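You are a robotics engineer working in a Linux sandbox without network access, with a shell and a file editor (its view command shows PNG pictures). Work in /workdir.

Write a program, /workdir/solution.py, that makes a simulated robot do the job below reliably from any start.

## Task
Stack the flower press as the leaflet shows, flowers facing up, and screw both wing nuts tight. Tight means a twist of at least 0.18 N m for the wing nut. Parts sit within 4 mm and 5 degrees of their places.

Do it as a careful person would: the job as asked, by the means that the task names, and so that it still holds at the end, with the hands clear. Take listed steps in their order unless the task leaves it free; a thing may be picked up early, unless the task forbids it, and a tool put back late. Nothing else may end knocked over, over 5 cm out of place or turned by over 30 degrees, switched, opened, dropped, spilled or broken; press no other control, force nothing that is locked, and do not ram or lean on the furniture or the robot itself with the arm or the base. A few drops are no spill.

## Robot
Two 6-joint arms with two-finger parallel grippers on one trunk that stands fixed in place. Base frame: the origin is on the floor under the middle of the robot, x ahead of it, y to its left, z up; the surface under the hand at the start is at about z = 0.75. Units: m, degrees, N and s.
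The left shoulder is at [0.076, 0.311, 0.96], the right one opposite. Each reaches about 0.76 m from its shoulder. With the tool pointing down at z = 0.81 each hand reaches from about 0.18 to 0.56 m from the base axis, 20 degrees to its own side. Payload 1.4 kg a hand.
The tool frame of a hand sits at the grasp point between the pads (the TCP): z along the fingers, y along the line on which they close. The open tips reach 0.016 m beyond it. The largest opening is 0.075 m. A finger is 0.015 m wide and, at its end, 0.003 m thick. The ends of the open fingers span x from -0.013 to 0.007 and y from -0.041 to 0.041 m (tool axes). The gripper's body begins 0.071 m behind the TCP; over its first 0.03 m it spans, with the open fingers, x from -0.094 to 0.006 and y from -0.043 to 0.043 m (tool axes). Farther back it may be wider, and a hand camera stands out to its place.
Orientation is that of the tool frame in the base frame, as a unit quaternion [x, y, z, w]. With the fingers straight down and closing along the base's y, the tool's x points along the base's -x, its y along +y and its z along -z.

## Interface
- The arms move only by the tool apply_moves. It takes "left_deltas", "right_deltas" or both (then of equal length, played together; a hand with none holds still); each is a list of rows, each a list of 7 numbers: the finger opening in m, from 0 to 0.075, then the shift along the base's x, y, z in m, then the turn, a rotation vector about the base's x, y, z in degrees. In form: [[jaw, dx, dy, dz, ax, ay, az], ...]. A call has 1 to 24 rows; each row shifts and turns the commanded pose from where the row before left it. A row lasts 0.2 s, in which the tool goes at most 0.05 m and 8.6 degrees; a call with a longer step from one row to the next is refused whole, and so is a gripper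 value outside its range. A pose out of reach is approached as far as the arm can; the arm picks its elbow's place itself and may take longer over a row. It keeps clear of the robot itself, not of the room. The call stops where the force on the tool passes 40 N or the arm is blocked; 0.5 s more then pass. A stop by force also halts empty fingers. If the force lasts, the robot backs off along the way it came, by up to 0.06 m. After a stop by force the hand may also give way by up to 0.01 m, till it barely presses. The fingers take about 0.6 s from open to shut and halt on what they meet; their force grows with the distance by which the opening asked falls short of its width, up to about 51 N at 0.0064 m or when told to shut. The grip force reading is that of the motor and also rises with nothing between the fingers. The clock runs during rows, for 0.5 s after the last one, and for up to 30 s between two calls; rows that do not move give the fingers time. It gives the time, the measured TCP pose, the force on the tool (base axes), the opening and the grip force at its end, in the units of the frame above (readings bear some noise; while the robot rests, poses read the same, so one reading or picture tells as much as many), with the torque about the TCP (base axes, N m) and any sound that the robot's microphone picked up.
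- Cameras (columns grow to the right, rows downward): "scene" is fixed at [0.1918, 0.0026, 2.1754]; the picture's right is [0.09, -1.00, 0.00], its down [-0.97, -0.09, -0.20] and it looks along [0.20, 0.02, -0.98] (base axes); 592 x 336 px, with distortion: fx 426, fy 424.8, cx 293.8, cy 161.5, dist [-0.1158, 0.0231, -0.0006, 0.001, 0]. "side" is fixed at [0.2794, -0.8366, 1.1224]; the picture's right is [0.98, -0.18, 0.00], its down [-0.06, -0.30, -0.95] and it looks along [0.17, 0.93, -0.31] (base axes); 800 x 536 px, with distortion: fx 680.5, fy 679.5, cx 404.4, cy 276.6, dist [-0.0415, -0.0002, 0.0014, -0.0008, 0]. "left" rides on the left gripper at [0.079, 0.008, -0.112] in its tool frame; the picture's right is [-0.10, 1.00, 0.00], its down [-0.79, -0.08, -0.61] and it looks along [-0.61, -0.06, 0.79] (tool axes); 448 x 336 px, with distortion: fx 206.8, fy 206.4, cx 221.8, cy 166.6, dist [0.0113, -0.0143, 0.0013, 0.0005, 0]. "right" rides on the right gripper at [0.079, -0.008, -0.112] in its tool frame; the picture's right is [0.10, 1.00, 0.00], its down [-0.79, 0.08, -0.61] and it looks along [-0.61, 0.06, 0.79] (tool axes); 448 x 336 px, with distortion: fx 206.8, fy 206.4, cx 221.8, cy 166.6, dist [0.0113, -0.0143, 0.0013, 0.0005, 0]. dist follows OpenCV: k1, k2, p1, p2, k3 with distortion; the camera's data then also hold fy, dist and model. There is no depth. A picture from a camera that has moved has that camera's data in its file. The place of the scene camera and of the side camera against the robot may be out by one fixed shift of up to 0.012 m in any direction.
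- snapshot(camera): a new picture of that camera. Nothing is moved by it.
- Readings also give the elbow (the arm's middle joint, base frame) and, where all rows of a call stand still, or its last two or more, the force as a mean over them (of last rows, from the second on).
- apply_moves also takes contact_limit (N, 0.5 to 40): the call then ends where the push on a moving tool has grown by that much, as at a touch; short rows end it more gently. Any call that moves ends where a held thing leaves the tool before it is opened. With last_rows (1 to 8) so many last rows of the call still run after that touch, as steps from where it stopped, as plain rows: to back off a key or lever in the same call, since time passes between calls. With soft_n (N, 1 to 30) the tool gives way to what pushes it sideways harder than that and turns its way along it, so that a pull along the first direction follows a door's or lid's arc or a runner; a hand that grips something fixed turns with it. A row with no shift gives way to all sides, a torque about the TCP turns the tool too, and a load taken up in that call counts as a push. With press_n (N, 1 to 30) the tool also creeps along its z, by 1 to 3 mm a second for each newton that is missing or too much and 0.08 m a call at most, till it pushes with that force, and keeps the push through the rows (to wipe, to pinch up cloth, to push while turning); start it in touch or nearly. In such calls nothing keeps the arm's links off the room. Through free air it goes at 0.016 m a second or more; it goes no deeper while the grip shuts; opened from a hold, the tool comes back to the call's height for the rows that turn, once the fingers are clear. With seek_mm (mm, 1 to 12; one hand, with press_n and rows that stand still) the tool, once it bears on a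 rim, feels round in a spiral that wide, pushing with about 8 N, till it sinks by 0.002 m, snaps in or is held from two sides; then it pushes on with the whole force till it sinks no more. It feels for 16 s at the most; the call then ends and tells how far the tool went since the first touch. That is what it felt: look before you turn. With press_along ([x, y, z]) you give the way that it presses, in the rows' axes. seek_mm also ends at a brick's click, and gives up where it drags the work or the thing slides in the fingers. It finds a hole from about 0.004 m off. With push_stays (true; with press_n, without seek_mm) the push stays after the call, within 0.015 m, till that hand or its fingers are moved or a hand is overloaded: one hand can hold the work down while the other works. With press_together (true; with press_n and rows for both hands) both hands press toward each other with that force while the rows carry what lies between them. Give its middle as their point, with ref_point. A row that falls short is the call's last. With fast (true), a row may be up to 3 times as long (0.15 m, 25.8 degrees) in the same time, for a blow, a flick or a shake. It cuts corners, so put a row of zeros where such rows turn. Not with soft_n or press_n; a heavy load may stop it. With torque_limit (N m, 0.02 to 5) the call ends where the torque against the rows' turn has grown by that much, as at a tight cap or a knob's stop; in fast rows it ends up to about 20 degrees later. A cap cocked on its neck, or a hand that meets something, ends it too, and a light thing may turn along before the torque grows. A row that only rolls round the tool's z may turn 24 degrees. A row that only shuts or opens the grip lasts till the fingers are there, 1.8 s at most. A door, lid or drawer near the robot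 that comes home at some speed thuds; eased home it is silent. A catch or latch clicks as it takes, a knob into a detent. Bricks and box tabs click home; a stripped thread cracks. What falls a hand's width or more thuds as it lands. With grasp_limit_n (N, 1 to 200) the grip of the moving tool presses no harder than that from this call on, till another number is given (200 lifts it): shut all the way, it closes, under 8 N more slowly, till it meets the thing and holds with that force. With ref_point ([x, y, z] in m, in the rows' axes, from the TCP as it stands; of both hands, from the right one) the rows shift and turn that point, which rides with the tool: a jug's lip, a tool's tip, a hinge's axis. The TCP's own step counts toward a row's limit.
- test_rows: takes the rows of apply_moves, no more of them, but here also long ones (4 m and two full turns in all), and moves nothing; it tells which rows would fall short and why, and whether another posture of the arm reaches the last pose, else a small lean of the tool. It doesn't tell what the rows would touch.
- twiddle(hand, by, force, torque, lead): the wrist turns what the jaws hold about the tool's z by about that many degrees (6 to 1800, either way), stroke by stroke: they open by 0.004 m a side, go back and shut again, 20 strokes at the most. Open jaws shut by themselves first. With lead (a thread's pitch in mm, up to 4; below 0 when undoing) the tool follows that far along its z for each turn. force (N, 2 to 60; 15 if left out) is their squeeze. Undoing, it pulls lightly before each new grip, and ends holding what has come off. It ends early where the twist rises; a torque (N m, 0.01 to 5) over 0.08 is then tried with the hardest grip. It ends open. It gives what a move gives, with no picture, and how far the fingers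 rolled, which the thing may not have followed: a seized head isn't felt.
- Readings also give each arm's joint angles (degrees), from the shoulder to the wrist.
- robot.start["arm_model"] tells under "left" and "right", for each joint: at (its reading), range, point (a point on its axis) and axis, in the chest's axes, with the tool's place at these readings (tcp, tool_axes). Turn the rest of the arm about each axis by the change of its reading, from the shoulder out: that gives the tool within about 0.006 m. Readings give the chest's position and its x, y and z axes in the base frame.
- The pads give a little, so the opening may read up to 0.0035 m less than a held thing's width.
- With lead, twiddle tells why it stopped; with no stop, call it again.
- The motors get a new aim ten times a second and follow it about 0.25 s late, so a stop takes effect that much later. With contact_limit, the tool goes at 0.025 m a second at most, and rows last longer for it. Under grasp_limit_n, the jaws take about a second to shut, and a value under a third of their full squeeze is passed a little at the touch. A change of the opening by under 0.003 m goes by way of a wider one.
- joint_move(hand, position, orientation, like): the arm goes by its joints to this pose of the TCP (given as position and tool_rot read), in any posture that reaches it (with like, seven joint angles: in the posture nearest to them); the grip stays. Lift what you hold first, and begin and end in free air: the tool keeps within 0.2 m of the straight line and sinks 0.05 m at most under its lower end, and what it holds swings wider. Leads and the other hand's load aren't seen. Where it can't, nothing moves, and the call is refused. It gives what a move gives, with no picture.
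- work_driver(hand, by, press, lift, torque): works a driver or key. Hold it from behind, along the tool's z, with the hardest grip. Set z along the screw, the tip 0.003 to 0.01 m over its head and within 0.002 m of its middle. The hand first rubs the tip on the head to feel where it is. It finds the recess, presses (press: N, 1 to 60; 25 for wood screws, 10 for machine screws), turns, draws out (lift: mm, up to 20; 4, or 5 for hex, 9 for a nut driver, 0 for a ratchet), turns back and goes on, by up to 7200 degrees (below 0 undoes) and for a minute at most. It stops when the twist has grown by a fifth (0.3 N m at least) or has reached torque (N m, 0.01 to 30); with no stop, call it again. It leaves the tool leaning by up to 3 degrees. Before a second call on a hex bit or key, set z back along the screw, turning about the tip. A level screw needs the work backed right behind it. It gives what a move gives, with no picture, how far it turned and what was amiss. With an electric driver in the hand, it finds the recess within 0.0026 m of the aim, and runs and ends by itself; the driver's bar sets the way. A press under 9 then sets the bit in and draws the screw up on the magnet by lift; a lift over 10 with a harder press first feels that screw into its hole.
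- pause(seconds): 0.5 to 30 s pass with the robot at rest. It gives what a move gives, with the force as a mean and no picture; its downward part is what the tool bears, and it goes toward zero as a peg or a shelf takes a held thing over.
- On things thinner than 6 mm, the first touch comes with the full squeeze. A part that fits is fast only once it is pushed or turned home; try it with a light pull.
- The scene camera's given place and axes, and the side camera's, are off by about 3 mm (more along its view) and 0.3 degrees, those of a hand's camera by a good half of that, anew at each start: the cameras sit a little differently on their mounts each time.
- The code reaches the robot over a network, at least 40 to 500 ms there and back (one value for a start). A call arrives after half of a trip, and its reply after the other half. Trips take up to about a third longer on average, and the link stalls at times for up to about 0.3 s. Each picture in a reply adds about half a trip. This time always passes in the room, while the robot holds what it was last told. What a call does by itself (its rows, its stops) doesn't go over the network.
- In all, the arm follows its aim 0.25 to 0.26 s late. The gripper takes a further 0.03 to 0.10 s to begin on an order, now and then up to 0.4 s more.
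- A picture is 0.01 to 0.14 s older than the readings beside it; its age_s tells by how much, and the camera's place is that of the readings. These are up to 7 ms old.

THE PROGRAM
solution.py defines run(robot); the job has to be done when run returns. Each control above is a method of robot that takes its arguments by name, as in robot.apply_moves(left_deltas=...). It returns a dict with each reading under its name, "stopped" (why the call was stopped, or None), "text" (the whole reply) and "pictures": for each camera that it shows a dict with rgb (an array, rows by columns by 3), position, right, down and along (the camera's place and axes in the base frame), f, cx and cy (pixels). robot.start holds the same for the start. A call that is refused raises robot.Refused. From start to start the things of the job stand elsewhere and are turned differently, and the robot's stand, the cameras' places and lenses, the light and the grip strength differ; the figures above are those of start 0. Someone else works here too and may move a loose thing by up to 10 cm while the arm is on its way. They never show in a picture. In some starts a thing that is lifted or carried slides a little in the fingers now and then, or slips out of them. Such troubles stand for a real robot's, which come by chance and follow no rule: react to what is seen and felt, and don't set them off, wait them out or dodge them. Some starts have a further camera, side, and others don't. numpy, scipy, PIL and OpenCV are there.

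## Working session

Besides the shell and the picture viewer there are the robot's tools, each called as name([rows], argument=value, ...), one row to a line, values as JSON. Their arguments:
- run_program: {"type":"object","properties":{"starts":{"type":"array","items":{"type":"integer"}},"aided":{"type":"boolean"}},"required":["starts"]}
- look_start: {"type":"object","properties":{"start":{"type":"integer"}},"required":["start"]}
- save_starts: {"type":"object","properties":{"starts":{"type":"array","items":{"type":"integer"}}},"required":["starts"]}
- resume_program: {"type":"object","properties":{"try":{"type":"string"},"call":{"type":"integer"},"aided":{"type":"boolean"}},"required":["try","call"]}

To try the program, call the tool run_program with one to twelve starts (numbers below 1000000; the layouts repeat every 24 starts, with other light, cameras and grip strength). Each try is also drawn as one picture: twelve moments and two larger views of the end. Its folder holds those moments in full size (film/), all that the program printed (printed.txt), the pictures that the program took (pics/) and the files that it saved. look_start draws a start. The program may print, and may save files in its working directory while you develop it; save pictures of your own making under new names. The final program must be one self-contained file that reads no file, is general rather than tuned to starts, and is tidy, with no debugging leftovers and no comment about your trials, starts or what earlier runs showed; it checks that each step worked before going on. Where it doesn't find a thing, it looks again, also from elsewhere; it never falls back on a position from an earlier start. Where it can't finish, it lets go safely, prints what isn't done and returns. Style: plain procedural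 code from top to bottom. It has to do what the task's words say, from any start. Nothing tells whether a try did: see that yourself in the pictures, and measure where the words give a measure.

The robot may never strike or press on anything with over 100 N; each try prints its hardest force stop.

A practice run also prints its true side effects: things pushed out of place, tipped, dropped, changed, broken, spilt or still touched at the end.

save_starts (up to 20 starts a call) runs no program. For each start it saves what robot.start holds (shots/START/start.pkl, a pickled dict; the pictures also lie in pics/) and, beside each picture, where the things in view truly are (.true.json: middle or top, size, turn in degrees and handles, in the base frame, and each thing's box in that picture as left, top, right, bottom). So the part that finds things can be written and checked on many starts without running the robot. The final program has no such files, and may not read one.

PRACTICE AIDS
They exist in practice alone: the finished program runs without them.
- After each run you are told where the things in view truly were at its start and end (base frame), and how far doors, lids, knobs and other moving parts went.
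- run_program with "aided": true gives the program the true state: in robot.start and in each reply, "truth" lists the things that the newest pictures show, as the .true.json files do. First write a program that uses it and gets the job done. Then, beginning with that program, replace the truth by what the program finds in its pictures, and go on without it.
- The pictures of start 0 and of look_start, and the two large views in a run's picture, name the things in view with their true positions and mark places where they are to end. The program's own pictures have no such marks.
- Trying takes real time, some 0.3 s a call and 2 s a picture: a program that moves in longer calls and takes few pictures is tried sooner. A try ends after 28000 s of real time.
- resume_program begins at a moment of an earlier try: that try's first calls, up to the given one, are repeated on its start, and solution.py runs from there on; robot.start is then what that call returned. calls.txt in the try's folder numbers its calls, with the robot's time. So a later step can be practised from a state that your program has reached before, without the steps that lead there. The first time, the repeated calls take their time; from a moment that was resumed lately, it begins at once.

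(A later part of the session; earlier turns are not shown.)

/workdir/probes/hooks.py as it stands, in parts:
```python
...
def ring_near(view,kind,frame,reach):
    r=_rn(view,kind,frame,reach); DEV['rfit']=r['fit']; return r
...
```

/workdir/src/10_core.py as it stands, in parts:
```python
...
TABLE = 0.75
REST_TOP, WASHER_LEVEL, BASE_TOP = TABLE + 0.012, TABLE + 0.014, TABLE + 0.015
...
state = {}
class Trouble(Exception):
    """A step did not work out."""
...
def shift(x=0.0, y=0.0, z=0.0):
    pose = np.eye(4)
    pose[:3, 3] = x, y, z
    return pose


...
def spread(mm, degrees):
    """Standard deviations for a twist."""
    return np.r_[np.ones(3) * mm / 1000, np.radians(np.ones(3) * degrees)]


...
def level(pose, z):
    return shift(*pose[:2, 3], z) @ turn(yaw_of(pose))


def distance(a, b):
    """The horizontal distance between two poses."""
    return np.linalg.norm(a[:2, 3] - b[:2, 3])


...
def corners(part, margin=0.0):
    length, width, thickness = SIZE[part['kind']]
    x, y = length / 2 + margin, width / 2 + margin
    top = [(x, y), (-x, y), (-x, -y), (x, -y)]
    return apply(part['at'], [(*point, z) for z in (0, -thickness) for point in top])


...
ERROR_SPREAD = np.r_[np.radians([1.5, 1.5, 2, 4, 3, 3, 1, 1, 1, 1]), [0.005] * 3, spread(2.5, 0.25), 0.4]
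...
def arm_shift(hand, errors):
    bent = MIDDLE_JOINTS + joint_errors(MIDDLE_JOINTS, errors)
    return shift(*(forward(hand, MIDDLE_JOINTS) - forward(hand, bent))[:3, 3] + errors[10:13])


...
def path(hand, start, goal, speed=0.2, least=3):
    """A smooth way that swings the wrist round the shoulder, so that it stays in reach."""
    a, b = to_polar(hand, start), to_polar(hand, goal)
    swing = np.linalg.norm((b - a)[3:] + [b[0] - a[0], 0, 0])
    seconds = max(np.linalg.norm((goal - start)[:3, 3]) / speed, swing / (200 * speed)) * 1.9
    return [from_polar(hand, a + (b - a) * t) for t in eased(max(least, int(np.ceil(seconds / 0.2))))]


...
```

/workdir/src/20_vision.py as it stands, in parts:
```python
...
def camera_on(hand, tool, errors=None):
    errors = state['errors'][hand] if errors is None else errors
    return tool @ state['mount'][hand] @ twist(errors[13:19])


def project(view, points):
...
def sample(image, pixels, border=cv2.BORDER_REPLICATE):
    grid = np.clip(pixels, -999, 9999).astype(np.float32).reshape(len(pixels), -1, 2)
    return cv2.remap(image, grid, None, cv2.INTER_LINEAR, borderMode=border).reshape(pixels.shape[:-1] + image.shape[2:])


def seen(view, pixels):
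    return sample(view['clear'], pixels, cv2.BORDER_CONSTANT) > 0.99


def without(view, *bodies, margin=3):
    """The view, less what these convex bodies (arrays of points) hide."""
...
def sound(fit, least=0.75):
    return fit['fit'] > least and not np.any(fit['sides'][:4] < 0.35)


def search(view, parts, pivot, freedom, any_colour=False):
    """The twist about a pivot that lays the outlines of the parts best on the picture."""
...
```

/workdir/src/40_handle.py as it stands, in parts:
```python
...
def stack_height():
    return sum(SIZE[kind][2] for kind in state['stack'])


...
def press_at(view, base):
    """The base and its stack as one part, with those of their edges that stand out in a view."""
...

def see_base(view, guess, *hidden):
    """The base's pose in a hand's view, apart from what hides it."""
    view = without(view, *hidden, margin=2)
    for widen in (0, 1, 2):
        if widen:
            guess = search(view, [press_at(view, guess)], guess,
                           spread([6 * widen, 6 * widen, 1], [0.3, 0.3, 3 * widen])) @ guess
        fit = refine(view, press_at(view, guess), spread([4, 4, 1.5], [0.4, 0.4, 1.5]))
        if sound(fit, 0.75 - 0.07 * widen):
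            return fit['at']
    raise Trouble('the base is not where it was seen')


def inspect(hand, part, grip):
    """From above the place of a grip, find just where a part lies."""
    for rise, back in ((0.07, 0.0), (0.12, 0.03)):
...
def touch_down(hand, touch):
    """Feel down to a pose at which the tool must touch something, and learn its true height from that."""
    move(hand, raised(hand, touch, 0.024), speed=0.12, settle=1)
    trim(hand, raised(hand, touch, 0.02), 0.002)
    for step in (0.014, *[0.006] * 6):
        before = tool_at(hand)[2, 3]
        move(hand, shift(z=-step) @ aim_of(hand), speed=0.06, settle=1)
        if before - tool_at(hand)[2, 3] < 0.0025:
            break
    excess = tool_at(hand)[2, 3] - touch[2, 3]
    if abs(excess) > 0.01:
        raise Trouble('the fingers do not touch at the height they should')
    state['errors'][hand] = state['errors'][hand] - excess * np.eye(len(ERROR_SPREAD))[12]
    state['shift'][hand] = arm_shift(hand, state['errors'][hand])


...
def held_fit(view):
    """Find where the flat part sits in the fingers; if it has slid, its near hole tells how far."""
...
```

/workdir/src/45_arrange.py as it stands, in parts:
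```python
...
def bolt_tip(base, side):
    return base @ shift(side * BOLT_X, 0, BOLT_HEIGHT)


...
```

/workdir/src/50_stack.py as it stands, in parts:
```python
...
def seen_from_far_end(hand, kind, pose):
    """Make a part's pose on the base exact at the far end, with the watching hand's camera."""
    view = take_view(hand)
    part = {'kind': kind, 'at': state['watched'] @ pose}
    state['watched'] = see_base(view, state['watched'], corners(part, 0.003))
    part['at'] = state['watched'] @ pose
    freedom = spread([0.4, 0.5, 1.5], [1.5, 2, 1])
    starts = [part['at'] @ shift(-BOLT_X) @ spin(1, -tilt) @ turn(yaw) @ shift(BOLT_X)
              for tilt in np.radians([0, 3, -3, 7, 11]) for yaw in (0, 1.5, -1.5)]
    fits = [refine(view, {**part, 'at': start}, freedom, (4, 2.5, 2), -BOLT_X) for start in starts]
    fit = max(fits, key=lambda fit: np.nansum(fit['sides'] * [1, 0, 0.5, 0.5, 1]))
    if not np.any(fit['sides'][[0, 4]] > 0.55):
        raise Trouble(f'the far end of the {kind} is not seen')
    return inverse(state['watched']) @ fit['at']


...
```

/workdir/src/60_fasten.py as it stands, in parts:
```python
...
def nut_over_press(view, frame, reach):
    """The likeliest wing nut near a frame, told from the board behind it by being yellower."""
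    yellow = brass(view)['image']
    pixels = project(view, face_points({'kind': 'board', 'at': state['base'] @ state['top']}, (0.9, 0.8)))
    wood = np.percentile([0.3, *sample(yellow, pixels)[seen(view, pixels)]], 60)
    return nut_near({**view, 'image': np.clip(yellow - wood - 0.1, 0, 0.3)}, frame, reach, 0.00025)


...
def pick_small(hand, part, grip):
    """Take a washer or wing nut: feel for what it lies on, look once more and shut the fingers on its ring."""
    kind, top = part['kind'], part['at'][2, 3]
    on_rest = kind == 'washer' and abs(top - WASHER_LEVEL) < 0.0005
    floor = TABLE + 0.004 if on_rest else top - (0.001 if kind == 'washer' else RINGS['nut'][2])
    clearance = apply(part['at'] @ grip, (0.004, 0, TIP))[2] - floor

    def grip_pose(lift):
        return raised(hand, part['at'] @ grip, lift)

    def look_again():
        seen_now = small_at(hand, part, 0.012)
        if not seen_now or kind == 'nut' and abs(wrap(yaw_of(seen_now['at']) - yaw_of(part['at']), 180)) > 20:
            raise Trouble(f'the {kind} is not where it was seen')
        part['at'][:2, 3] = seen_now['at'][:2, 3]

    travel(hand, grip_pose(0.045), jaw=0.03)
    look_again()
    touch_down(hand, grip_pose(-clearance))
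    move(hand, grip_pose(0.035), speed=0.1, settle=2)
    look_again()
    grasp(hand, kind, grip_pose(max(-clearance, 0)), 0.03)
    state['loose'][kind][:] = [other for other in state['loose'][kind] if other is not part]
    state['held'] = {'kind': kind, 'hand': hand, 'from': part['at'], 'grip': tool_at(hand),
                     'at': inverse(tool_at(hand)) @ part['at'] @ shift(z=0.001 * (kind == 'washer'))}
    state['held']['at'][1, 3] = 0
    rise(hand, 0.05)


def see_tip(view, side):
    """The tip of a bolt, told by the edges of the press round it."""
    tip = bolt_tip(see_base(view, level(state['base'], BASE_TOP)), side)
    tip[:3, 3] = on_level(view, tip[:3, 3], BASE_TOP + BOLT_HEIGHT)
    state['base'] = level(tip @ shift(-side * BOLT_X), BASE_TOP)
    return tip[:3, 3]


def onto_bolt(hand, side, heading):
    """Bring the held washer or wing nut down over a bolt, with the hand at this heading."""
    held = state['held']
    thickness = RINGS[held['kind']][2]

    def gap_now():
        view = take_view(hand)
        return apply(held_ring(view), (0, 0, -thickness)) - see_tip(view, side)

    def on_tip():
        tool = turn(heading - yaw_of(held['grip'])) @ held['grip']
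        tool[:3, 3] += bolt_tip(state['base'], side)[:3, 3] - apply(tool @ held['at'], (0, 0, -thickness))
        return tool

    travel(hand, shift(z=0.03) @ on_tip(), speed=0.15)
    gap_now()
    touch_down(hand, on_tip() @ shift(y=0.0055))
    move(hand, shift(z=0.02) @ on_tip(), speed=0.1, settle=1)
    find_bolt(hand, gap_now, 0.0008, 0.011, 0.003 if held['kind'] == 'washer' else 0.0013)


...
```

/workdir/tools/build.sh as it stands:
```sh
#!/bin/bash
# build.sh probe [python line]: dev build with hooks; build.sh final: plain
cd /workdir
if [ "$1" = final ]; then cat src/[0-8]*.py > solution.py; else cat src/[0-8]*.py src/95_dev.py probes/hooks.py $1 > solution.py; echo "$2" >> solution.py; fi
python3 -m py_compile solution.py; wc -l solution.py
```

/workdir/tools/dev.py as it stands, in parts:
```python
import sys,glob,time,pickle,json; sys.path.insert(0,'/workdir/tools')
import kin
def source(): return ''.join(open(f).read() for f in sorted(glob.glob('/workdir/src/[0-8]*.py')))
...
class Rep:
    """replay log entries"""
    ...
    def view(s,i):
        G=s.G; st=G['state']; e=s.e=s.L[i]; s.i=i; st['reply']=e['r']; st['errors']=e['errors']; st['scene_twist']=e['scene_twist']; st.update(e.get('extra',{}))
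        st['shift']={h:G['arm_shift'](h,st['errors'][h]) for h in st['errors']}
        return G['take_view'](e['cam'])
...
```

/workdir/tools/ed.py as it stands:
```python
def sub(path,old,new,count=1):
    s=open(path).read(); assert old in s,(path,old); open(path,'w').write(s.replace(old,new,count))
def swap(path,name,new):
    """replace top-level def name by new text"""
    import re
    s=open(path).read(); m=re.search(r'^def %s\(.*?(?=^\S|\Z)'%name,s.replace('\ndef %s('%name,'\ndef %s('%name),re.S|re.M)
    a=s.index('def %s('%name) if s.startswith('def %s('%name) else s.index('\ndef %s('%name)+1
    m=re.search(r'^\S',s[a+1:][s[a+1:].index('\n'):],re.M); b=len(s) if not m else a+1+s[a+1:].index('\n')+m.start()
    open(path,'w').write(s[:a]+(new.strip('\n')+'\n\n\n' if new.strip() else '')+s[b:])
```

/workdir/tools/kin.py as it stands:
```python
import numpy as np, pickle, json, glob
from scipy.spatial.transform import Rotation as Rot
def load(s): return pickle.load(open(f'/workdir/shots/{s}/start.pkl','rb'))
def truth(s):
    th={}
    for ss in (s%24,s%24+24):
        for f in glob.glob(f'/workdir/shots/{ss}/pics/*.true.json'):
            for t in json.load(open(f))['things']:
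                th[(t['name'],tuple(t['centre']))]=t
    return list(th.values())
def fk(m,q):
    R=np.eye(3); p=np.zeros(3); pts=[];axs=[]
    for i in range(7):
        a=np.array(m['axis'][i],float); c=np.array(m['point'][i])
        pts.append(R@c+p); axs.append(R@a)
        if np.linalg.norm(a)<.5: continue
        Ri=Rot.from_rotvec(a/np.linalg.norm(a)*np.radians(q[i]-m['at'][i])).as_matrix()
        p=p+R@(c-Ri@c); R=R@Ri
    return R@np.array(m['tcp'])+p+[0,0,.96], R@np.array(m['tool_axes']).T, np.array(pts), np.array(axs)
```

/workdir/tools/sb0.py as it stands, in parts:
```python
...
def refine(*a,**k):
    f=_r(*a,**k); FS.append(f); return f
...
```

View /workdir/view/a.png

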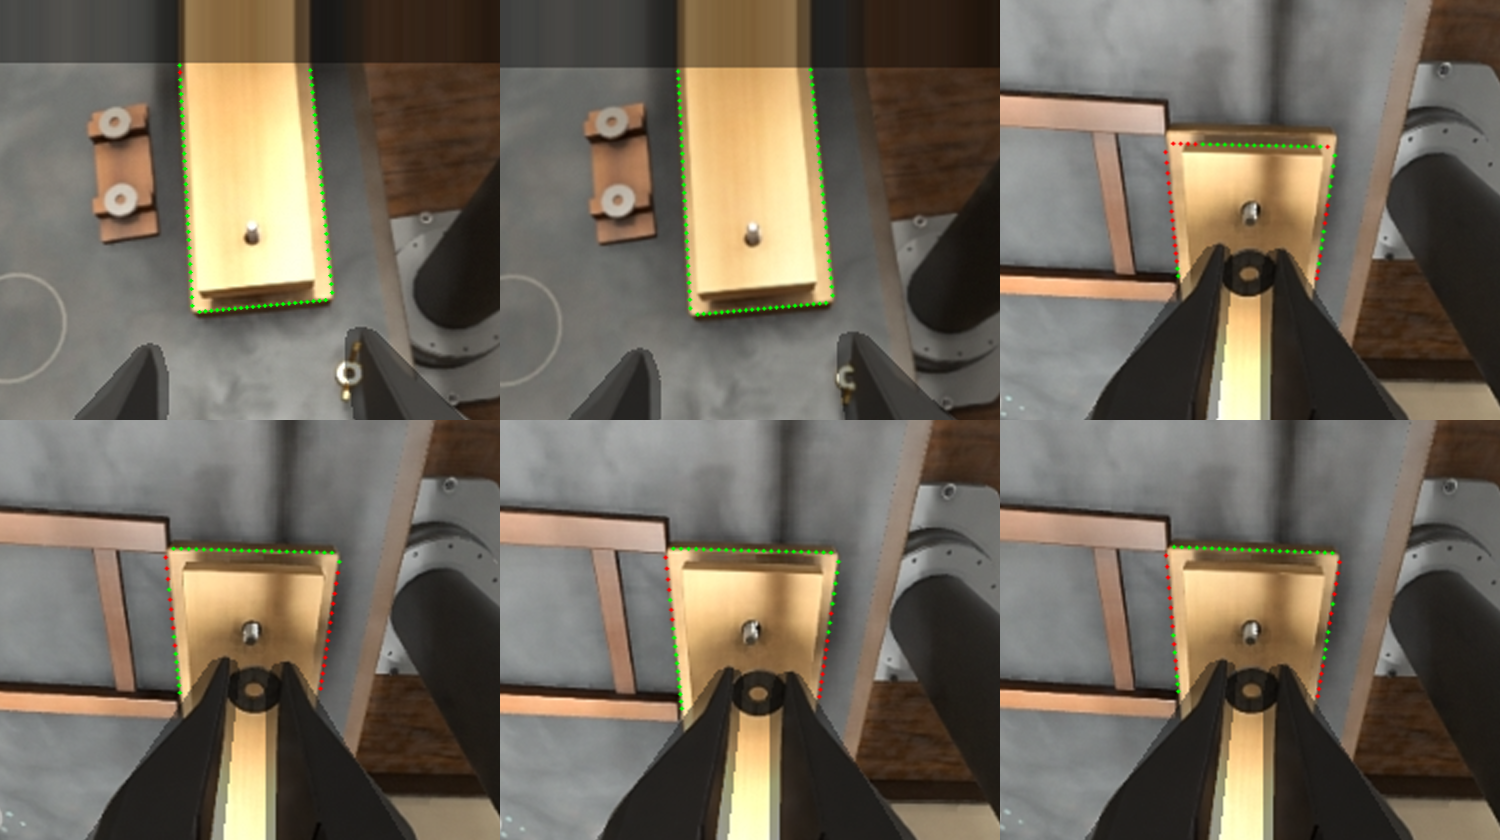

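```bash
cd /workdir && cat src/30_calib.py src/25_table.py src/45_arrange.py; for r in runs/025_start*/say.txt; do echo $r $(grep -h "touch " $r | awk '{print $4,$6}'); done;  for r in runs/024_start*/printed.txt; do echo $r $(grep -h "touch " $r | awk '{print $4,$6}'); done
```

```text
# ---------------------------------------------------------------- calibration

def sighting(hand, point, heading, pitch, stand_off):
    """The tool pose from which the camera has a point in the free part of its picture."""
    tool = hang(heading, pitch)
    tool[:3, 3] = point - apply(tool @ state['mount'][hand], np.array([0, -0.38, 0.92]) * stand_off)
    return tool


def viewpoint(hand, point, heading, pitch, stand_off):
    """A sighting with a heading that counts from the arm's direction, as nearly as the arm reaches it."""
    polar = to_polar(hand, sighting(hand, point, azimuth_of(hand, shift(*point)) + heading, pitch, stand_off))
    polar[2:4] = max(polar[2], TABLE + 0.08), np.clip(polar[3], -100, 100)
    pose = within_reach(hand, from_polar(hand, polar), 15)
    return shift(y=min(wall_gap(pose) - 0.02, 0)) @ pose


def adjust(sightings, parts, guess):
    """Fit the errors of both arms and the scene camera, and the parts' places, to all sightings."""
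    count = len(ERROR_SPREAD)
    spreads = np.concatenate([ERROR_SPREAD, ERROR_SPREAD, spread(9, 0.35), [0.3]]
                             + [spread([20, 20, 0.2], [0.03, 0.03, 5])] * len(parts)
                             + [spread(0.6, 0.1)] * len(sightings))
    own = {'left': np.arange(count), 'right': np.arange(count) + count, 'scene': np.arange(7) + 2 * count}
    first_part = 2 * count + 7
    x = np.r_[guess, np.zeros(len(spreads) - len(guess))]

    def camera_pose(view, values):
        hand, errors = view['camera'], values[:-6]
        if hand not in SIDE:
            return view['given'] @ twist(errors[:6]) @ twist(values[-6:])
        return camera_on(hand, true_pose(hand, view['reading'], errors), errors) @ twist(values[-6:])

    for rounds in range(3):
        normal, pull = np.diag(spreads ** -2.0), -x / spreads ** 2
        for number, (view, fits) in enumerate(sightings):
            columns = np.r_[own[view['camera']], first_part + 6 * (len(parts) + number) + np.arange(6)]
            camera = camera_pose(view, x[columns])
            if rounds == 0:
                view['slopes'] = np.array([untwist(inverse(camera) @ camera_pose(view, x[columns] + step)) / 1e-5
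                                           for step in np.eye(len(columns)) * 1e-5]).T
            for index, fit in fits.items():
                part_columns = first_part + 6 * index + np.arange(6)
                relative = inverse(camera) @ parts[index]['at'] @ twist(x[part_columns])
                slopes, ones, misses = fit['equations'][:, :6], fit['equations'][:, 6], fit['equations'][:, 7]
                misses = misses - slopes @ untwist(inverse(fit['at']) @ view['at'] @ relative)
                misses -= ones * (x[columns[-7]] - view['bloom'])
                rows = np.zeros((len(misses), len(x)))
                rows[:, columns] = -slopes @ adjoint(inverse(relative)) @ view['slopes']
                rows[:, part_columns], rows[:, columns[-7]] = slopes, ones
                fresh = rounds == 0 and number == len(sightings) - 1
                weight = 1 if fresh else 1 / (1 + misses @ misses / (ones @ ones))
                normal += weight * rows.T @ rows
                pull += weight * rows.T @ misses
        x += np.linalg.solve(normal, pull)
    for hand in SIDE:
        state['errors'][hand] = x[own[hand]]
        state['shift'][hand] = arm_shift(hand, x[own[hand]])
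    state['scene_twist'] = x[own['scene'][:6]]
    return x, [{**part, 'at': part['at'] @ twist(x[first_part + 6 * i:][:6])} for i, part in enumerate(parts)]


def sight_parts(view, parts, covers):
    """Each part's own fit in a view whose place is unsure."""
    near = {i: part for i, part in enumerate(parts) if seen(view, project(view, face_points(part))).mean() > 0.2}
    best = {}
    for freedom in (spread(4, 1.2), spread(8, 3), spread(16, 2), spread(12, 4)):
        if len(best) >= 0.6 * len(near):
            break
        correction = search(view, near.values(), view['tool'], freedom)
        bare = without(view, *(apply(correction, body) for body in covers))
        fits = {i: refine(bare, {**part, 'at': correction @ part['at']}, spread(3, 1.2)) for i, part in near.items()}
        best = max(best, {i: fit for i, fit in fits.items() if sound(fit)}, key=len)
    return best


def calibrate(scene, parts):
    """The joints read some degrees off: learn by how much, from pictures of the parts that lie flat."""
    flat = [part for part in parts if part['kind'] != 'board' and not part['covered']]
    covers = [corners(part, 0.008) for part in parts if part['kind'] == 'board']
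    sightings = [(scene, dict(enumerate(flat)))]
    guess, placed = adjust(sightings, flat, [])
    base = next(part for part in flat if part['kind'] == 'base')['at'][:3, 3]
    for hand in SIDE:
        own = sorted((part['at'] for part in flat if part['kind'] != 'base' and part['at'][1, 3] * SIDE[hand] > 0),
                     key=lambda pose: radius_of(hand, pose))
        own = [pose[:3, 3] for pose in own] or [base]
        near, middle, far = own[0], np.mean(own, axis=0), own[-1]
        good = 0
        for point, heading, pitch, stand_off in [
                (middle, 0, 10, 0.33), (near, 85, 0, 0.28), (near, 70, 25, 0.2), (far, 0, 30, 0.24), (near, 0, 0, 0.2),
                (near, -75, 20, 0.2), (middle, -85, 0, 0.28), (base, -45, 10, 0.27), (base, 0, 28, 0.22),
                (base, 45, 10, 0.25)]:
            travel(hand, viewpoint(hand, point, heading * SIDE[hand], pitch, stand_off), settle=3)
            view = take_view(hand)
            fits = sight_parts(view, placed, covers)
            if fits:
                sightings.append((view, fits))
                guess, placed = adjust(sightings, flat, guess)
                good += 1
        park(hand)
        if good < 6:
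            raise Trouble(f'the {hand} camera sees too little of the parts')


def map_points(pixels):
    return np.asarray(pixels)[..., ::-1] * MAP_STEP + MAP_MIDDLE - np.array(MAP_SIZE) / 2


def map_grid():
    rows, columns = (round(size / MAP_STEP) + 1 for size in MAP_SIZE)
    x, y = np.moveaxis(map_points(np.dstack(np.meshgrid(np.arange(columns), np.arange(rows)))), -1, 0)
    return np.dstack([x, y, np.full(x.shape, TABLE)])


def disc(diameter):
    return cv2.getStructuringElement(cv2.MORPH_ELLIPSE, (int(diameter / MAP_STEP) | 1,) * 2)


def shade_and_tint(image):
    shade = np.log(image + 8)
    return shade.mean(-1), shade - shade.mean(-1, keepdims=True)


def oddness(image, ground):
    """How unlike its background each pixel is."""
    (shade, tint), (ground_shade, ground_tint) = shade_and_tint(image), shade_and_tint(ground)
    return np.hypot(shade - ground_shade, 3 * np.linalg.norm(tint - ground_tint, axis=-1))


def table_colour(view):
    """The map of a view, where it shows anything, and where that is of the table's colour."""
    image, valid = table_map(view, TABLE + 0.005)
    image = cv2.GaussianBlur(image, (0, 0), 1)
    dark = light_and_dark(image, valid)[1]
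    x, y, _ = np.moveaxis(map_grid(), -1, 0)
    tint = shade_and_tint(image)[1]
    usual = np.median(tint[dark & (np.abs(x - 0.52) < 0.16) & (np.abs(y) < 0.4)], axis=0)
    return image, valid, dark & (np.linalg.norm(tint - usual, axis=2) < 0.1)


def find_edges(view):
    """Note the table's near edge, and its left edge, where the wall stands."""
    _, valid, like_table = table_colour(view)
    labels, _ = ndimage.label(cv2.morphologyEx(like_table.astype(np.uint8), cv2.MORPH_OPEN, disc(0.016)))
    wide = (labels > 0) & (np.bincount(labels.ravel())[labels] * MAP_STEP ** 2 > 0.02)
    x, y, _ = np.moveaxis(map_grid(), -1, 0)
    across, along = np.abs(x - 0.56) < 0.18, (np.abs(y) > 0.15) & (np.abs(y + 0.06) < 0.36)
    state['wall'] = max(state['wall'], y[0, (wide & across).sum(0) > 0.35 * (valid & across).sum(0) + 10][-1])
    state['near_edge'] = x[(wide & along).sum(1) > 0.2 * (valid & along).sum(1) + 5, 0][0]


def odd_map(view):
    """How unlike bare table each place on the map looks; 1 where it is hidden or off the table."""
    image, valid, like_table = table_colour(view)
    weight = cv2.GaussianBlur(like_table.astype(np.float32), (0, 0), 10) + 1e-6
    odd = oddness(image, cv2.GaussianBlur(image * like_table[..., None], (0, 0), 10) / weight[..., None])
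    x, y, _ = np.moveaxis(map_grid(), -1, 0)
    odd[(weight < 0.05) | ~valid | (x < state['near_edge']) | (y > state['wall'] - 0.01)] = 1
    return np.minimum(odd, 1)


def footprint(part, margin):
    return depth_inside(part, map_grid()) > -margin


def bare_table(*views):
    """Where one of the views shows bare table and no wing nut is known to stand."""
    bare = np.any([odd_map(view) < 0.3 for view in views], axis=0)
    bare = cv2.morphologyEx(bare.astype(np.uint8), cv2.MORPH_CLOSE, disc(0.007)) > 0
    for nut in state['loose']['nut']:
        bare &= np.linalg.norm(map_grid() - nut['at'][:3, 3], axis=2) > 0.024
    return bare


def free_places(kind, bare, least):
    """Poses for a part on the bare table, and the gap that each leaves to other things."""
    room = cv2.distanceTransform(bare.astype(np.uint8), cv2.DIST_L2, 3) * MAP_STEP
    middles = map_grid()[::3, ::4][room[::3, ::4] > SIZE[kind][1] / 2 + least]
    middles = middles[middles[:, 0] < 0.66] + [0, 0, SIZE[kind][2]]
    points = face_points({'kind': kind, 'at': np.eye(4)}, count=(15, 5))
    places, gaps = [], []
    for yaw in range(0, 180, 6):
        gap = sample(room, map_pixels(middles[:, None] + apply(turn(yaw), points)), cv2.BORDER_CONSTANT).min(1)
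        poses = np.tile(turn(yaw), ((gap > least).sum(), 1, 1))
        poses[:, :3, 3] = middles[gap > least]
        places.append(poses)
        gaps.append(gap[gap > least])
    return np.concatenate(places), np.concatenate(gaps)
# ---------------------------------------------------------------- making room to work

def bolt_tip(base, side):
    return base @ shift(side * BOLT_X, 0, BOLT_HEIGHT)


def facing_away(hand, bases):
    """Poses of the base, turned so that the bolt at -x is on this hand's side."""
    return np.where(bases[..., 1:2, :1] * SIDE[hand] < 0, bases, bases @ turn(180))


def locate_base(hand):
    """Look at the base from above with a hand's camera."""
    travel(hand, viewpoint(hand, state['base'][:3, 3], (0, 40, -40)[state['retry'] % 3], 15, 0.23), height=0.88)
    state['base'] = level(see_base(take_view(hand), state['base']), BASE_TOP)


def work_costs(bases):
    """What speaks against each place for the base: both hands lay plates on it, and either turns each nut."""
    grips, strains = grip_choices(rolls=(0,), pitches=(0, 10, 20, 30))
    near = grips[:, 0, 3] < 0
    cost = sum((2 * strains[near] - comfort(hand, facing_away(hand, bases)[:, None] @ grips[near], 0.06)).min(1)
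               for hand in SIDE) + 200 * np.maximum(np.abs(bases[:, 0, 0]) - 0.45, 0)
    for side in (1, -1):
        tips = bolt_tip(bases, side)[:, :2, 3]
        radius = np.min([np.linalg.norm(tips - (state['shift'][hand][:2, 3] + shoulder(hand)[:2]), axis=1)
                         for hand in SIDE], axis=0)
        cost += 250 * np.maximum(radius - 0.45, 0) + 1000 * np.maximum(radius - 0.52, 0) + 500 * np.maximum(0.3 - radius, 0)
    return cost


def plan_carry(goal):
    """The best way to carry the base by a bolt: its score, the hand, the grip and the pose to reach."""
    height = stack_height() + 0.004
    options = []
    for hand, side in itertools.product(SIDE, (1, -1)):
        heading = azimuth_of(hand, bolt_tip(state['base'], side)) - yaw_of(state['base'])
        leans = list(itertools.product(range(-75, 76, 15), (0, 15, 28, 38, 45)))
        grips = np.array([shift(side * BOLT_X, 0, height + 0.0004 * max(pitch - 30, 0)) @ hang(heading + sway, pitch)
                          @ shift(z=-TIP) for sway, pitch in leans])
        first = comfort(hand, state['base'] @ grips, 0.03) - [0.1 * pitch + 0.01 * abs(sway) for sway, pitch in leans]
        for end in (goal, goal @ turn(180)):
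            scores = first + comfort(hand, end @ grips, 0.05) - 0.06 * abs(wrap(yaw_of(end) - yaw_of(state['base'])))
            options.append((scores.max(), hand, grips[scores.argmax()], end))
    return max(options, key=lambda option: option[0])


def choose_work_place(bare):
    """The place for the base that suits the work best, and what speaks against it."""
    places, gaps = free_places('base', bare, 0.011)
    middle = (places[:, 0, 3] < 0.6) & (np.abs(places[:, 1, 3]) < 0.25)
    places, gaps = places[middle], gaps[middle]
    turned = np.abs(wrap(np.degrees(np.arctan2(places[:, 1, 0], places[:, 0, 0])) - yaw_of(state['base']), 180))
    costs = (work_costs(places) + 300 * np.maximum(0.03 - gaps, 0) + 0.03 * turned
             + 15 * np.linalg.norm(places[:, :2, 3] - state['base'][:2, 3], axis=1))
    for index in np.argsort(costs)[:200:5]:
        if plan_carry(places[index])[0] > -100:
            return places[index], costs[index]
    raise Trouble('there is no place for the base that both hands reach')


def carry_base(goal):
    """Lift the base by one of its bolts, over whatever stands in the way, and set it down at a goal."""
    _, hand, grip, end = plan_carry(goal)
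    travel(hand, raised(hand, state['base'] @ grip, 0.075), height=0.88, jaw=OPEN)
    state['base'] = level(see_base(take_view(hand), state['base']), BASE_TOP)
    grasp(hand, 'bolt', state['base'] @ grip, 0.04)
    grip = inverse(state['base']) @ tool_at(hand)
    state['held'] = {'kind': 'base', 'hand': hand}
    rise(hand, 0.06)
    move(hand, raised(hand, end @ grip, 0.06), speed=0.08, settle=2)
    for height in (0.025, 0.018, 0.0):
        steer(hand, shift(z=height) @ end @ grip, speed=0.04)
    trim(hand, end @ grip, 0.003)
    state['base'] = level(tool_at(hand) @ inverse(grip), BASE_TOP)
    move(hand, shift(z=-0.002) @ tool_at(hand), speed=0.05)
    let_go(hand, 0.04)
    locate_base(hand)


def pull_closer(hand, part, others):
    """Drag a part across its length toward the arm, as far as it is needed and the way is free."""
    across = part['at'][:2, 1] * np.sign(part['at'][:2, 1] @ (shoulder(hand)[:2] - part['at'][:2, 3]))
    way = 0.0
    while way < 0.3:
        moved = {**part, 'at': shift(*across * (way + 0.005)) @ part['at']}
        if radius_of(hand, moved['at']) < 0.44 or any(overlap(moved, other, 0.022) > 0 for other in others):
            break
        way += 0.005
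    if way > 0.01:
        drag(hand, part, across * way)
    return way > 0.01


def clear_board(board, bare):
    """Take the board off the blotters and lay it on the bare table."""
    hand = 'right' if board['at'][1, 3] < 0.1 else 'left'
    travel(hand, viewpoint(hand, board['at'][:3, 3], 0, 20, 0.22), jaw=OPEN)
    board = look_at(hand, board, spread([6, 6, 8], [8, 5, 2])) or board
    places, gaps = free_places('board', bare, 0.016)
    costs = 300 * np.maximum(0.035 - gaps, 0) + 20 * np.abs(places[:, 1, 3] + 0.45)
    order = np.argsort(costs)[:1500]
    places, costs = np.r_[places[order], places[order] @ turn(180)], np.tile(costs[order], 2)
    grips, strains = grip_choices(rolls=(0, 5, -5, 10, -10))
    first = comfort(hand, board['at'] @ grips, 0.02) - strains + 100 * ((board['at'] @ grips)[:, 2, 3] - TABLE)
    first -= 1000 * ~clear_of_press(board['at'] @ grips)
    if first.max() < -100:
        drag(hand, board, 0.06 * (shoulder(hand)[:2] - board['at'][:2, 3]) / radius_of(hand, board['at']))
        return
    scores = first + comfort(hand, places[:, None] @ grips, 0.03) - costs[:, None]
    place, grip = np.unravel_index(scores.argmax(), scores.shape)
    if scores.max() < -100:
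        raise Trouble('there is no free place for the board')
    pick_up(hand, inspect(hand, board, grips[grip]), grips[grip])
    put_down(hand, places[place] @ turn(0 if grips[grip][0, 0] < 0 else 180))
runs/025_start1/say.txt
runs/025_start2/say.txt right 5.7 right -2.2 left 3.0 left -1.6 right 0.6
runs/025_start3/say.txt left 1.4 left 0.8 left -0.4 left 2.5 left -3.8
runs/025_start4/say.txt right 5.7 right 0.8 right -0.0 right 0.2 right -0.8 right 0.3 right 0.3 right -0.4 right -0.4 right -2.4 right 3.4 right -2.4 right 2.4
runs/024_start1/printed.txt left 3.4 left 0.2 left -0.2 left -1.2 left -0.5 left -0.2 left 0.9 left -0.7 left 0.9 left -0.2 left -0.2 left -0.9 left 1.1 left 0.5 left -0.8
runs/024_start2/printed.txt
runs/024_start3/printed.txt
runs/024_start4/printed.txt
runs/024_start5/printed.txt
runs/024_start6/printed.txt
```

```bash
cd /workdir && cat > tools/crop.py <<'E'
# crop.py scale cols run:call ... : crops round the nearer bolt tip
import sys; sys.path.insert(0,'/workdir/tools')
from dev import *
exec(source())
ims=[]; SC=float(sys.argv[1]); cols=int(sys.argv[2])
for a in sys.argv[3:]:
    run,cs=a.split(':'); R=Rep(globals(),run); lo,hi=(cs.split('-')*2)[:2]
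    for i,e in enumerate(R.L):
        if not int(lo)<=e['call']<=int(hi): continue
        v=R.view(i); im=cv2.resize(v['image'][...,::-1].astype(np.uint8),None,fx=SC,fy=SC,interpolation=cv2.INTER_CUBIC)
        c=project(v,min((bolt_tip(state['base'],s)[:3,3] for s in(1,-1)),key=lambda p:np.linalg.norm(p-v['at'][:3,3])))
        im=cv2.getRectSubPix(im,(300,300),(float(c[0]*SC),float(c[1]*SC))); cv2.putText(im,'c%d %s'%(e['call'],e['tag']),(3,294),0,.45,(0,255,255),1); ims.append(im)
while len(ims)%cols: ims.append(ims[0]*0)
cv2.imwrite('view/a.png',np.vstack([np.hstack(ims[i:i+cols]) for i in range(0,len(ims),cols)]))
E
python3 tools/crop.py 4 5 025_start3:524-532 025_start3:559-567; python3 - <<'E'
import pickle
L=pickle.load(open('/workdir/runs/025_start3/log.pkl','rb'))['log']
for e in L:
    if 559<=e['call']<=572: print(e['call'],[(t['centre'],t['tilt']) for t in e['truth'] if t['name']=='washer' and t['centre'][1]>.25])
E
```

```text
559 [([0.475, 0.281, 0.826], 4)]
561 [([0.474, 0.283, 0.821], 5)]
563 [([0.475, 0.282, 0.806], 5)]
566 [([0.475, 0.282, 0.803], 57)]
570 [([0.475, 0.282, 0.803], 57)]
572 [([0.475, 0.282, 0.803], 57)]
```

View /workdir/view/a.png

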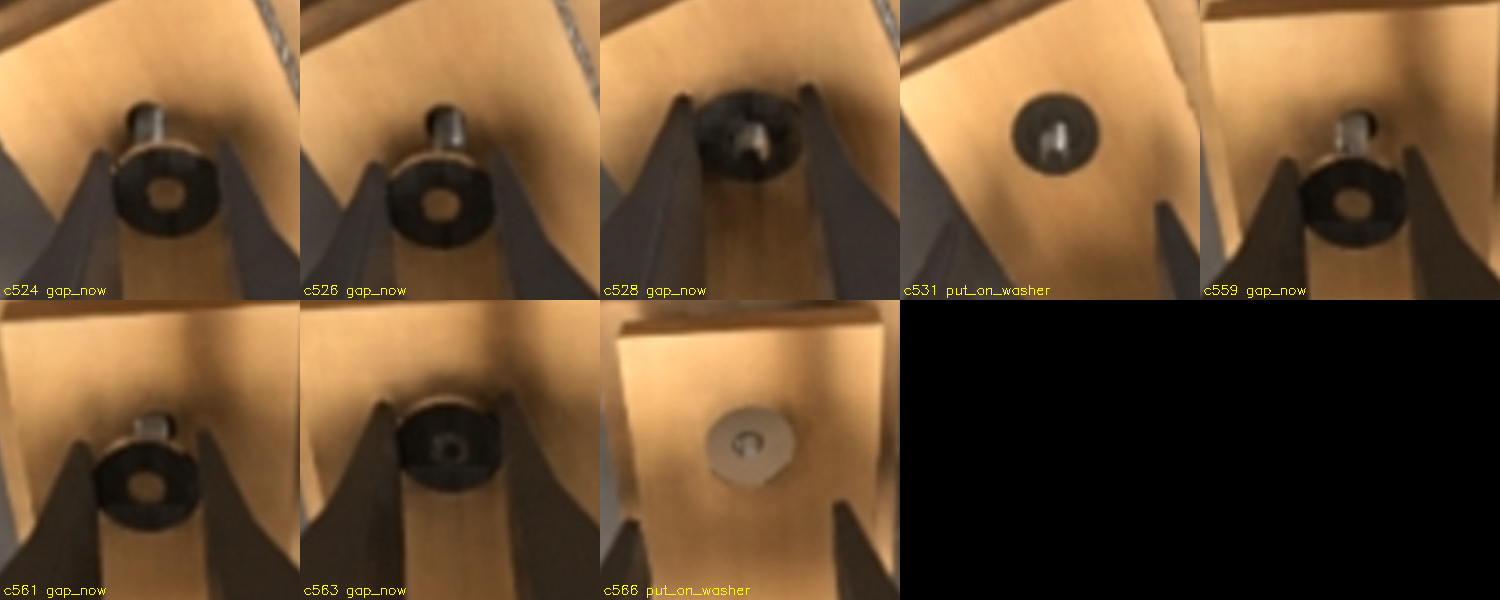

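```bash
cd /workdir && cat tools/ed.py && cat > /tmp/e1.py <<'E'
import sys; sys.path.insert(0,'/workdir/tools')
from ed import *
sub('src/60_fasten.py',"wood = np.percentile([0.3, *sample(yellow, pixels)[seen(view, pixels)]], 60)","wood = float(np.percentile([0.3, *sample(yellow, pixels)[seen(view, pixels)]], 60))")
sub('src/40_handle.py',"spread([6 * widen, 6 * widen, 1], [0.3, 0.3, 3 * widen])","spread([6 * widen, 6 * widen, 2], [0.3, 0.3, 3 * widen])")
sub('src/40_handle.py',"spread([4, 4, 1.5], [0.4, 0.4, 1.5]))\n        if sound","spread([4, 4, 2.5], [0.5, 0.5, 1.5]))\n        if sound")
sub('src/40_handle.py',"""    state['errors'][hand] = state['errors'][hand] - excess * np.eye(len(ERROR_SPREAD))[12]
    state['shift'][hand] = arm_shift(hand, state['errors'][hand])
""","""    errors = state['errors'][hand].copy()
    errors[12] -= excess
    errors[13:16] += excess * camera_on(hand, touch)[2, :3]
    state['errors'][hand], state['shift'][hand] = errors, arm_shift(hand, errors)
""")
sub('src/40_handle.py','and learn its true height from that.','and learn from that how far it is below its camera.')
sub('src/50_stack.py',"""    part = {'kind': kind, 'at': state['watched'] @ pose}
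    state['watched'] = see_base(view, state['watched'], corners(part, 0.003))
""","""    part = {'kind': kind, 'at': state['watched'] @ pose}
    state['watched'] = see_base(view, state['watched'], *([corners(part, 0.003)] if state['held'] else []))
""")
sub('src/60_fasten.py',"floor = TABLE + 0.004 if on_rest","floor = TABLE + 0.005 if on_rest")
sub('src/60_fasten.py',"on_tip() @ shift(y=0.0055))","on_tip() @ shift(y=0.004))")
sub('src/60_fasten.py',"0.0008, 0.011, 0.003 if held['kind'] == 'washer' else 0.0013)","0.0008, *((0.013, 0.0042) if held['kind'] == 'washer' else (0.011, 0.0013)))")
E
python3 /tmp/e1.py; cat > /tmp/t1.py <<'E'
import sys; sys.path.insert(0,'/workdir/tools')
from dev import *
exec(source())
for run in ['024_start1','025_start2','025_start3','025_start4']:
    R=Rep(globals(),run)
    for i,e in enumerate(R.L):
        if e['tag']=='put_on_washer':
            v=R.view(i); state.setdefault('top',shift(z=stack_height())); side=min((1,-1),key=lambda s:distance(bolt_tip(state['base'],s),v['tool']))
            seat=shift(*see_tip(v,side)[:2],BASE_TOP+stack_height()+.001); r=ring_near(v,'washer',seat,.002); r2=ring_near(v,'washer',seat,.008)
            print(run,e['call'],'%.2f %.2f'%(r['fit'],r2['fit']),((r2['at']-seat)[:2,3]*1e3).round(1))
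E
python3 /tmp/t1.py; python3 tools/sb0.py 2 025_start4:512 025_start4:549 025_start4:600 025_start4:639 025_start4:114 025_start4:118| cut -c1-250
```

```text
def sub(path,old,new,count=1):
    s=open(path).read(); assert old in s,(path,old); open(path,'w').write(s.replace(old,new,count))
def swap(path,name,new):
    """replace top-level def name by new text"""
    import re
    s=open(path).read(); m=re.search(r'^def %s\(.*?(?=^\S|\Z)'%name,s.replace('\ndef %s('%name,'\ndef %s('%name),re.S|re.M)
    a=s.index('def %s('%name) if s.startswith('def %s('%name) else s.index('\ndef %s('%name)+1
    m=re.search(r'^\S',s[a+1:][s[a+1:].index('\n'):],re.M); b=len(s) if not m else a+1+s[a+1:].index('\n')+m.start()
    open(path,'w').write(s[:a]+(new.strip('\n')+'\n\n\n' if new.strip() else '')+s[b:])
024_start1 522 1.16 1.16 [-0.2  0.5]
024_start1 561 1.24 1.24 [0.2 0. ]
025_start2 538 0.99 0.99 [0.3 1.3]
025_start2 577 0.96 0.96 [-0.3 -1.3]
025_start3 531 1.19 1.19 [0.7 1. ]
025_start3 566 1.03 1.03 [-0.2 -2. ]
025_start4 705 1.18 1.18 [0.5 0.5]
025_start4 746 1.19 1.19 [ 1.2 -0.3]
025_start4:512 gap_now ok [(0.92, [nan, 0.8, 1.0, 1.0], [4.9, -0.4, -6.7])]
025_start4:549 gap_now ok [(1.0, [nan, 1.0, 1.0, 1.0], [-0.8, 0.1, -7.6])]
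025_start4:600 gap_now ok [(1.0, [nan, 1.0, 1.0, 1.0], [-1.4, 0.1, -7.3])]
025_start4:639 gap_now ok [(1.0, [nan, 1.0, 1.0, 1.0], [-1.0, -0.1, -7.6])]
025_start4:114 locate_base ok [(1.0, [1.0, 1.0, 1.0, 1.0], [-0.2, 1.4, 3.1])]
025_start4:118 survey ok [(1.0, [1.0, 1.0, 1.0, 1.0], [-0.1, -0.3, -1.3])]
```

View /workdir/view/a.png

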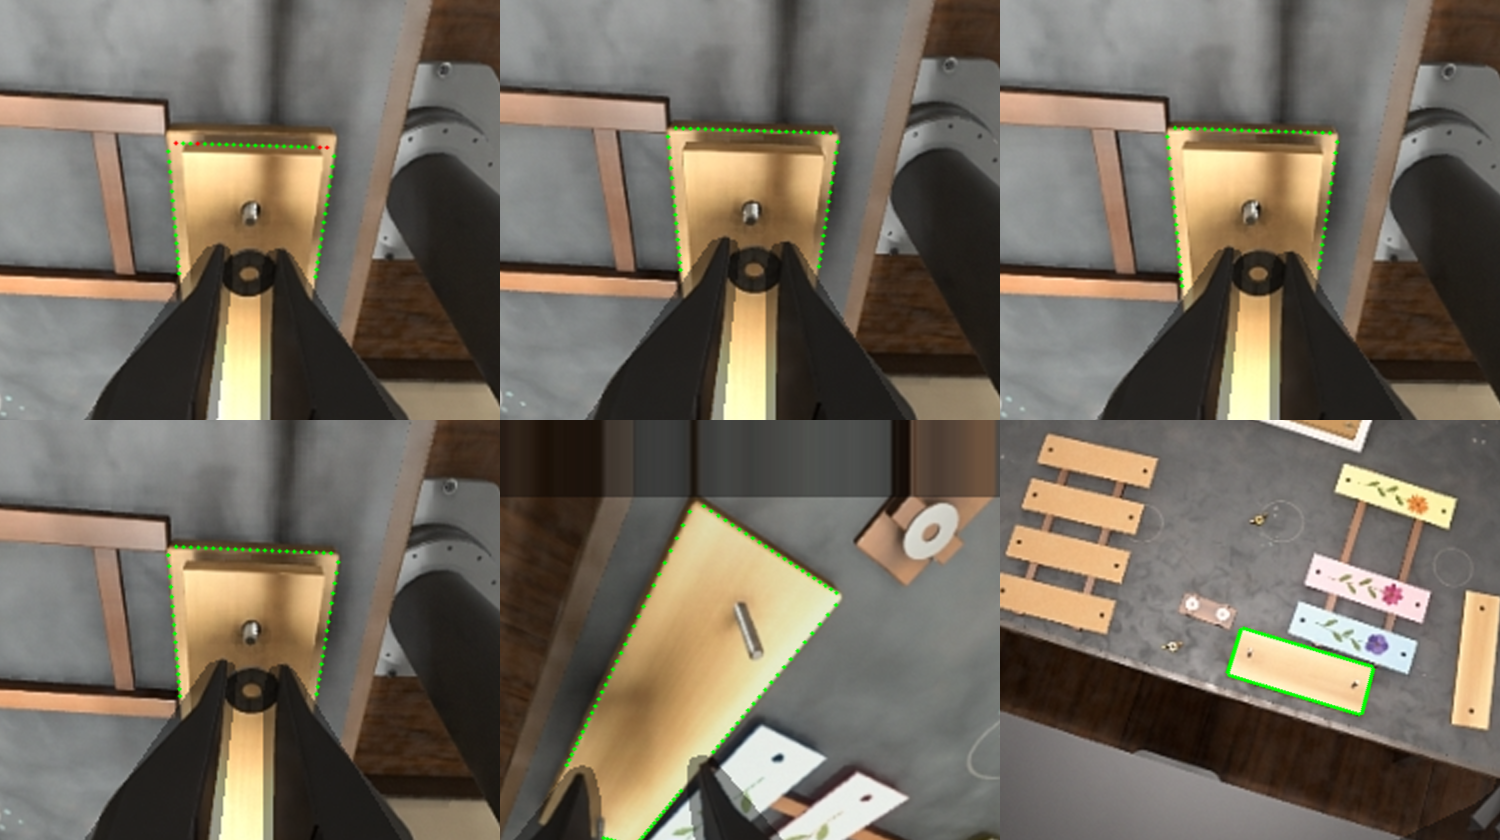

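```bash
cd /workdir && cat > /tmp/e1.py <<'E'
import sys; sys.path.insert(0,'/workdir/tools')
from ed import *
swap('src/40_handle.py','see_base','''
def see_base(view, guess, *hidden):
    """The base's pose in a hand's view, apart from what hides it."""
    view = without(view, *hidden, margin=2)
    for widen in (0, 1, 2):
        if widen:
            guess = search(view, [press_at(view, guess)], guess,
                           spread([6 * widen, 6 * widen, 2], [0.3, 0.3, 3 * widen])) @ guess
        fits = [refine(view, press_at(view, guess @ shift(x)), spread([4, 4, 2.5], [0.5, 0.5, 1.5]))
                for x in (0, 0.005, -0.005)]
        fit = max(fits, key=lambda fit: np.nanmean([*fit['sides'][:2], fit['fit']]) - 5 * distance(fit['at'], guess))
        if sound(fit, 0.75 - 0.07 * widen):
            return fit['at']
    raise Trouble('the base is not where it was seen')
''')
E
python3 /tmp/e1.py; cat > /tmp/t2.py <<'E'
import sys; sys.path.insert(0,'/workdir/tools')
from dev import *
exec(source())
for run in ['025_start1','025_start2','025_start3','025_start4']:
    R=Rep(globals(),run); out=[]; n=0
    for i,e in enumerate(R.L):
        if e['tag'] in('held_over_base','gap_now','check_top','put_on_washer') and e['extra']['base'] is not None:
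            v=R.view(i); g=level(state['base'],BASE_TOP); h=[]
            if e['tag']=='held_over_base': h=[corners(held_fit(v),.001)]
            try:
                b=see_base(v,g,*h); old=refine(without(v,*h,margin=2),press_at(without(v,*h,margin=2),g),spread([4,4,1.5],[.4,.4,1.5]))['at']; n+=1
                s=min((1,-1),key=lambda s:distance(bolt_tip(b,s),v['tool'])); d=(bolt_tip(b,s)-bolt_tip(old,s))[:3,3]*1e3
                if abs(d).max()>1.5: out.append((e['call'],d.round(1).tolist()))
            except Trouble: out.append((e['call'],'FAIL'))
    print(run,n,out)
E
time python3 /tmp/t2.py; tools/build.sh probes/full.py
```

```text
025_start1 72 []
025_start2 75 [(562, [0.8, 6.6, -0.3])]
025_start3 80 [(531, [0.1, 0.3, -1.6]), (559, [-0.2, -0.6, -1.8]), (561, [-0.1, -0.7, -2.0]), (566, [0.3, -0.7, -2.7]), (589, [0.0, 0.4, -2.3])]
025_start4 80 [(413, [-1.8, 3.9, 6.2]), (512, [-0.4, -4.8, -4.3]), (549, [-0.1, 1.2, -4.4]), (600, [-0.0, 0.9, -3.5]), (639, [-0.1, 1.1, -4.1]), (688, [-0.1, 1.0, -3.5]), (705, [-0.1, 0.6, -1.9]), (731, [0.4, 4.8, -6.2]), (772, [1.0, -6.7, -8.6])]
1975 solution.py
real	1m39.656s
user	1m39.486s
sys	0m0.256s
```

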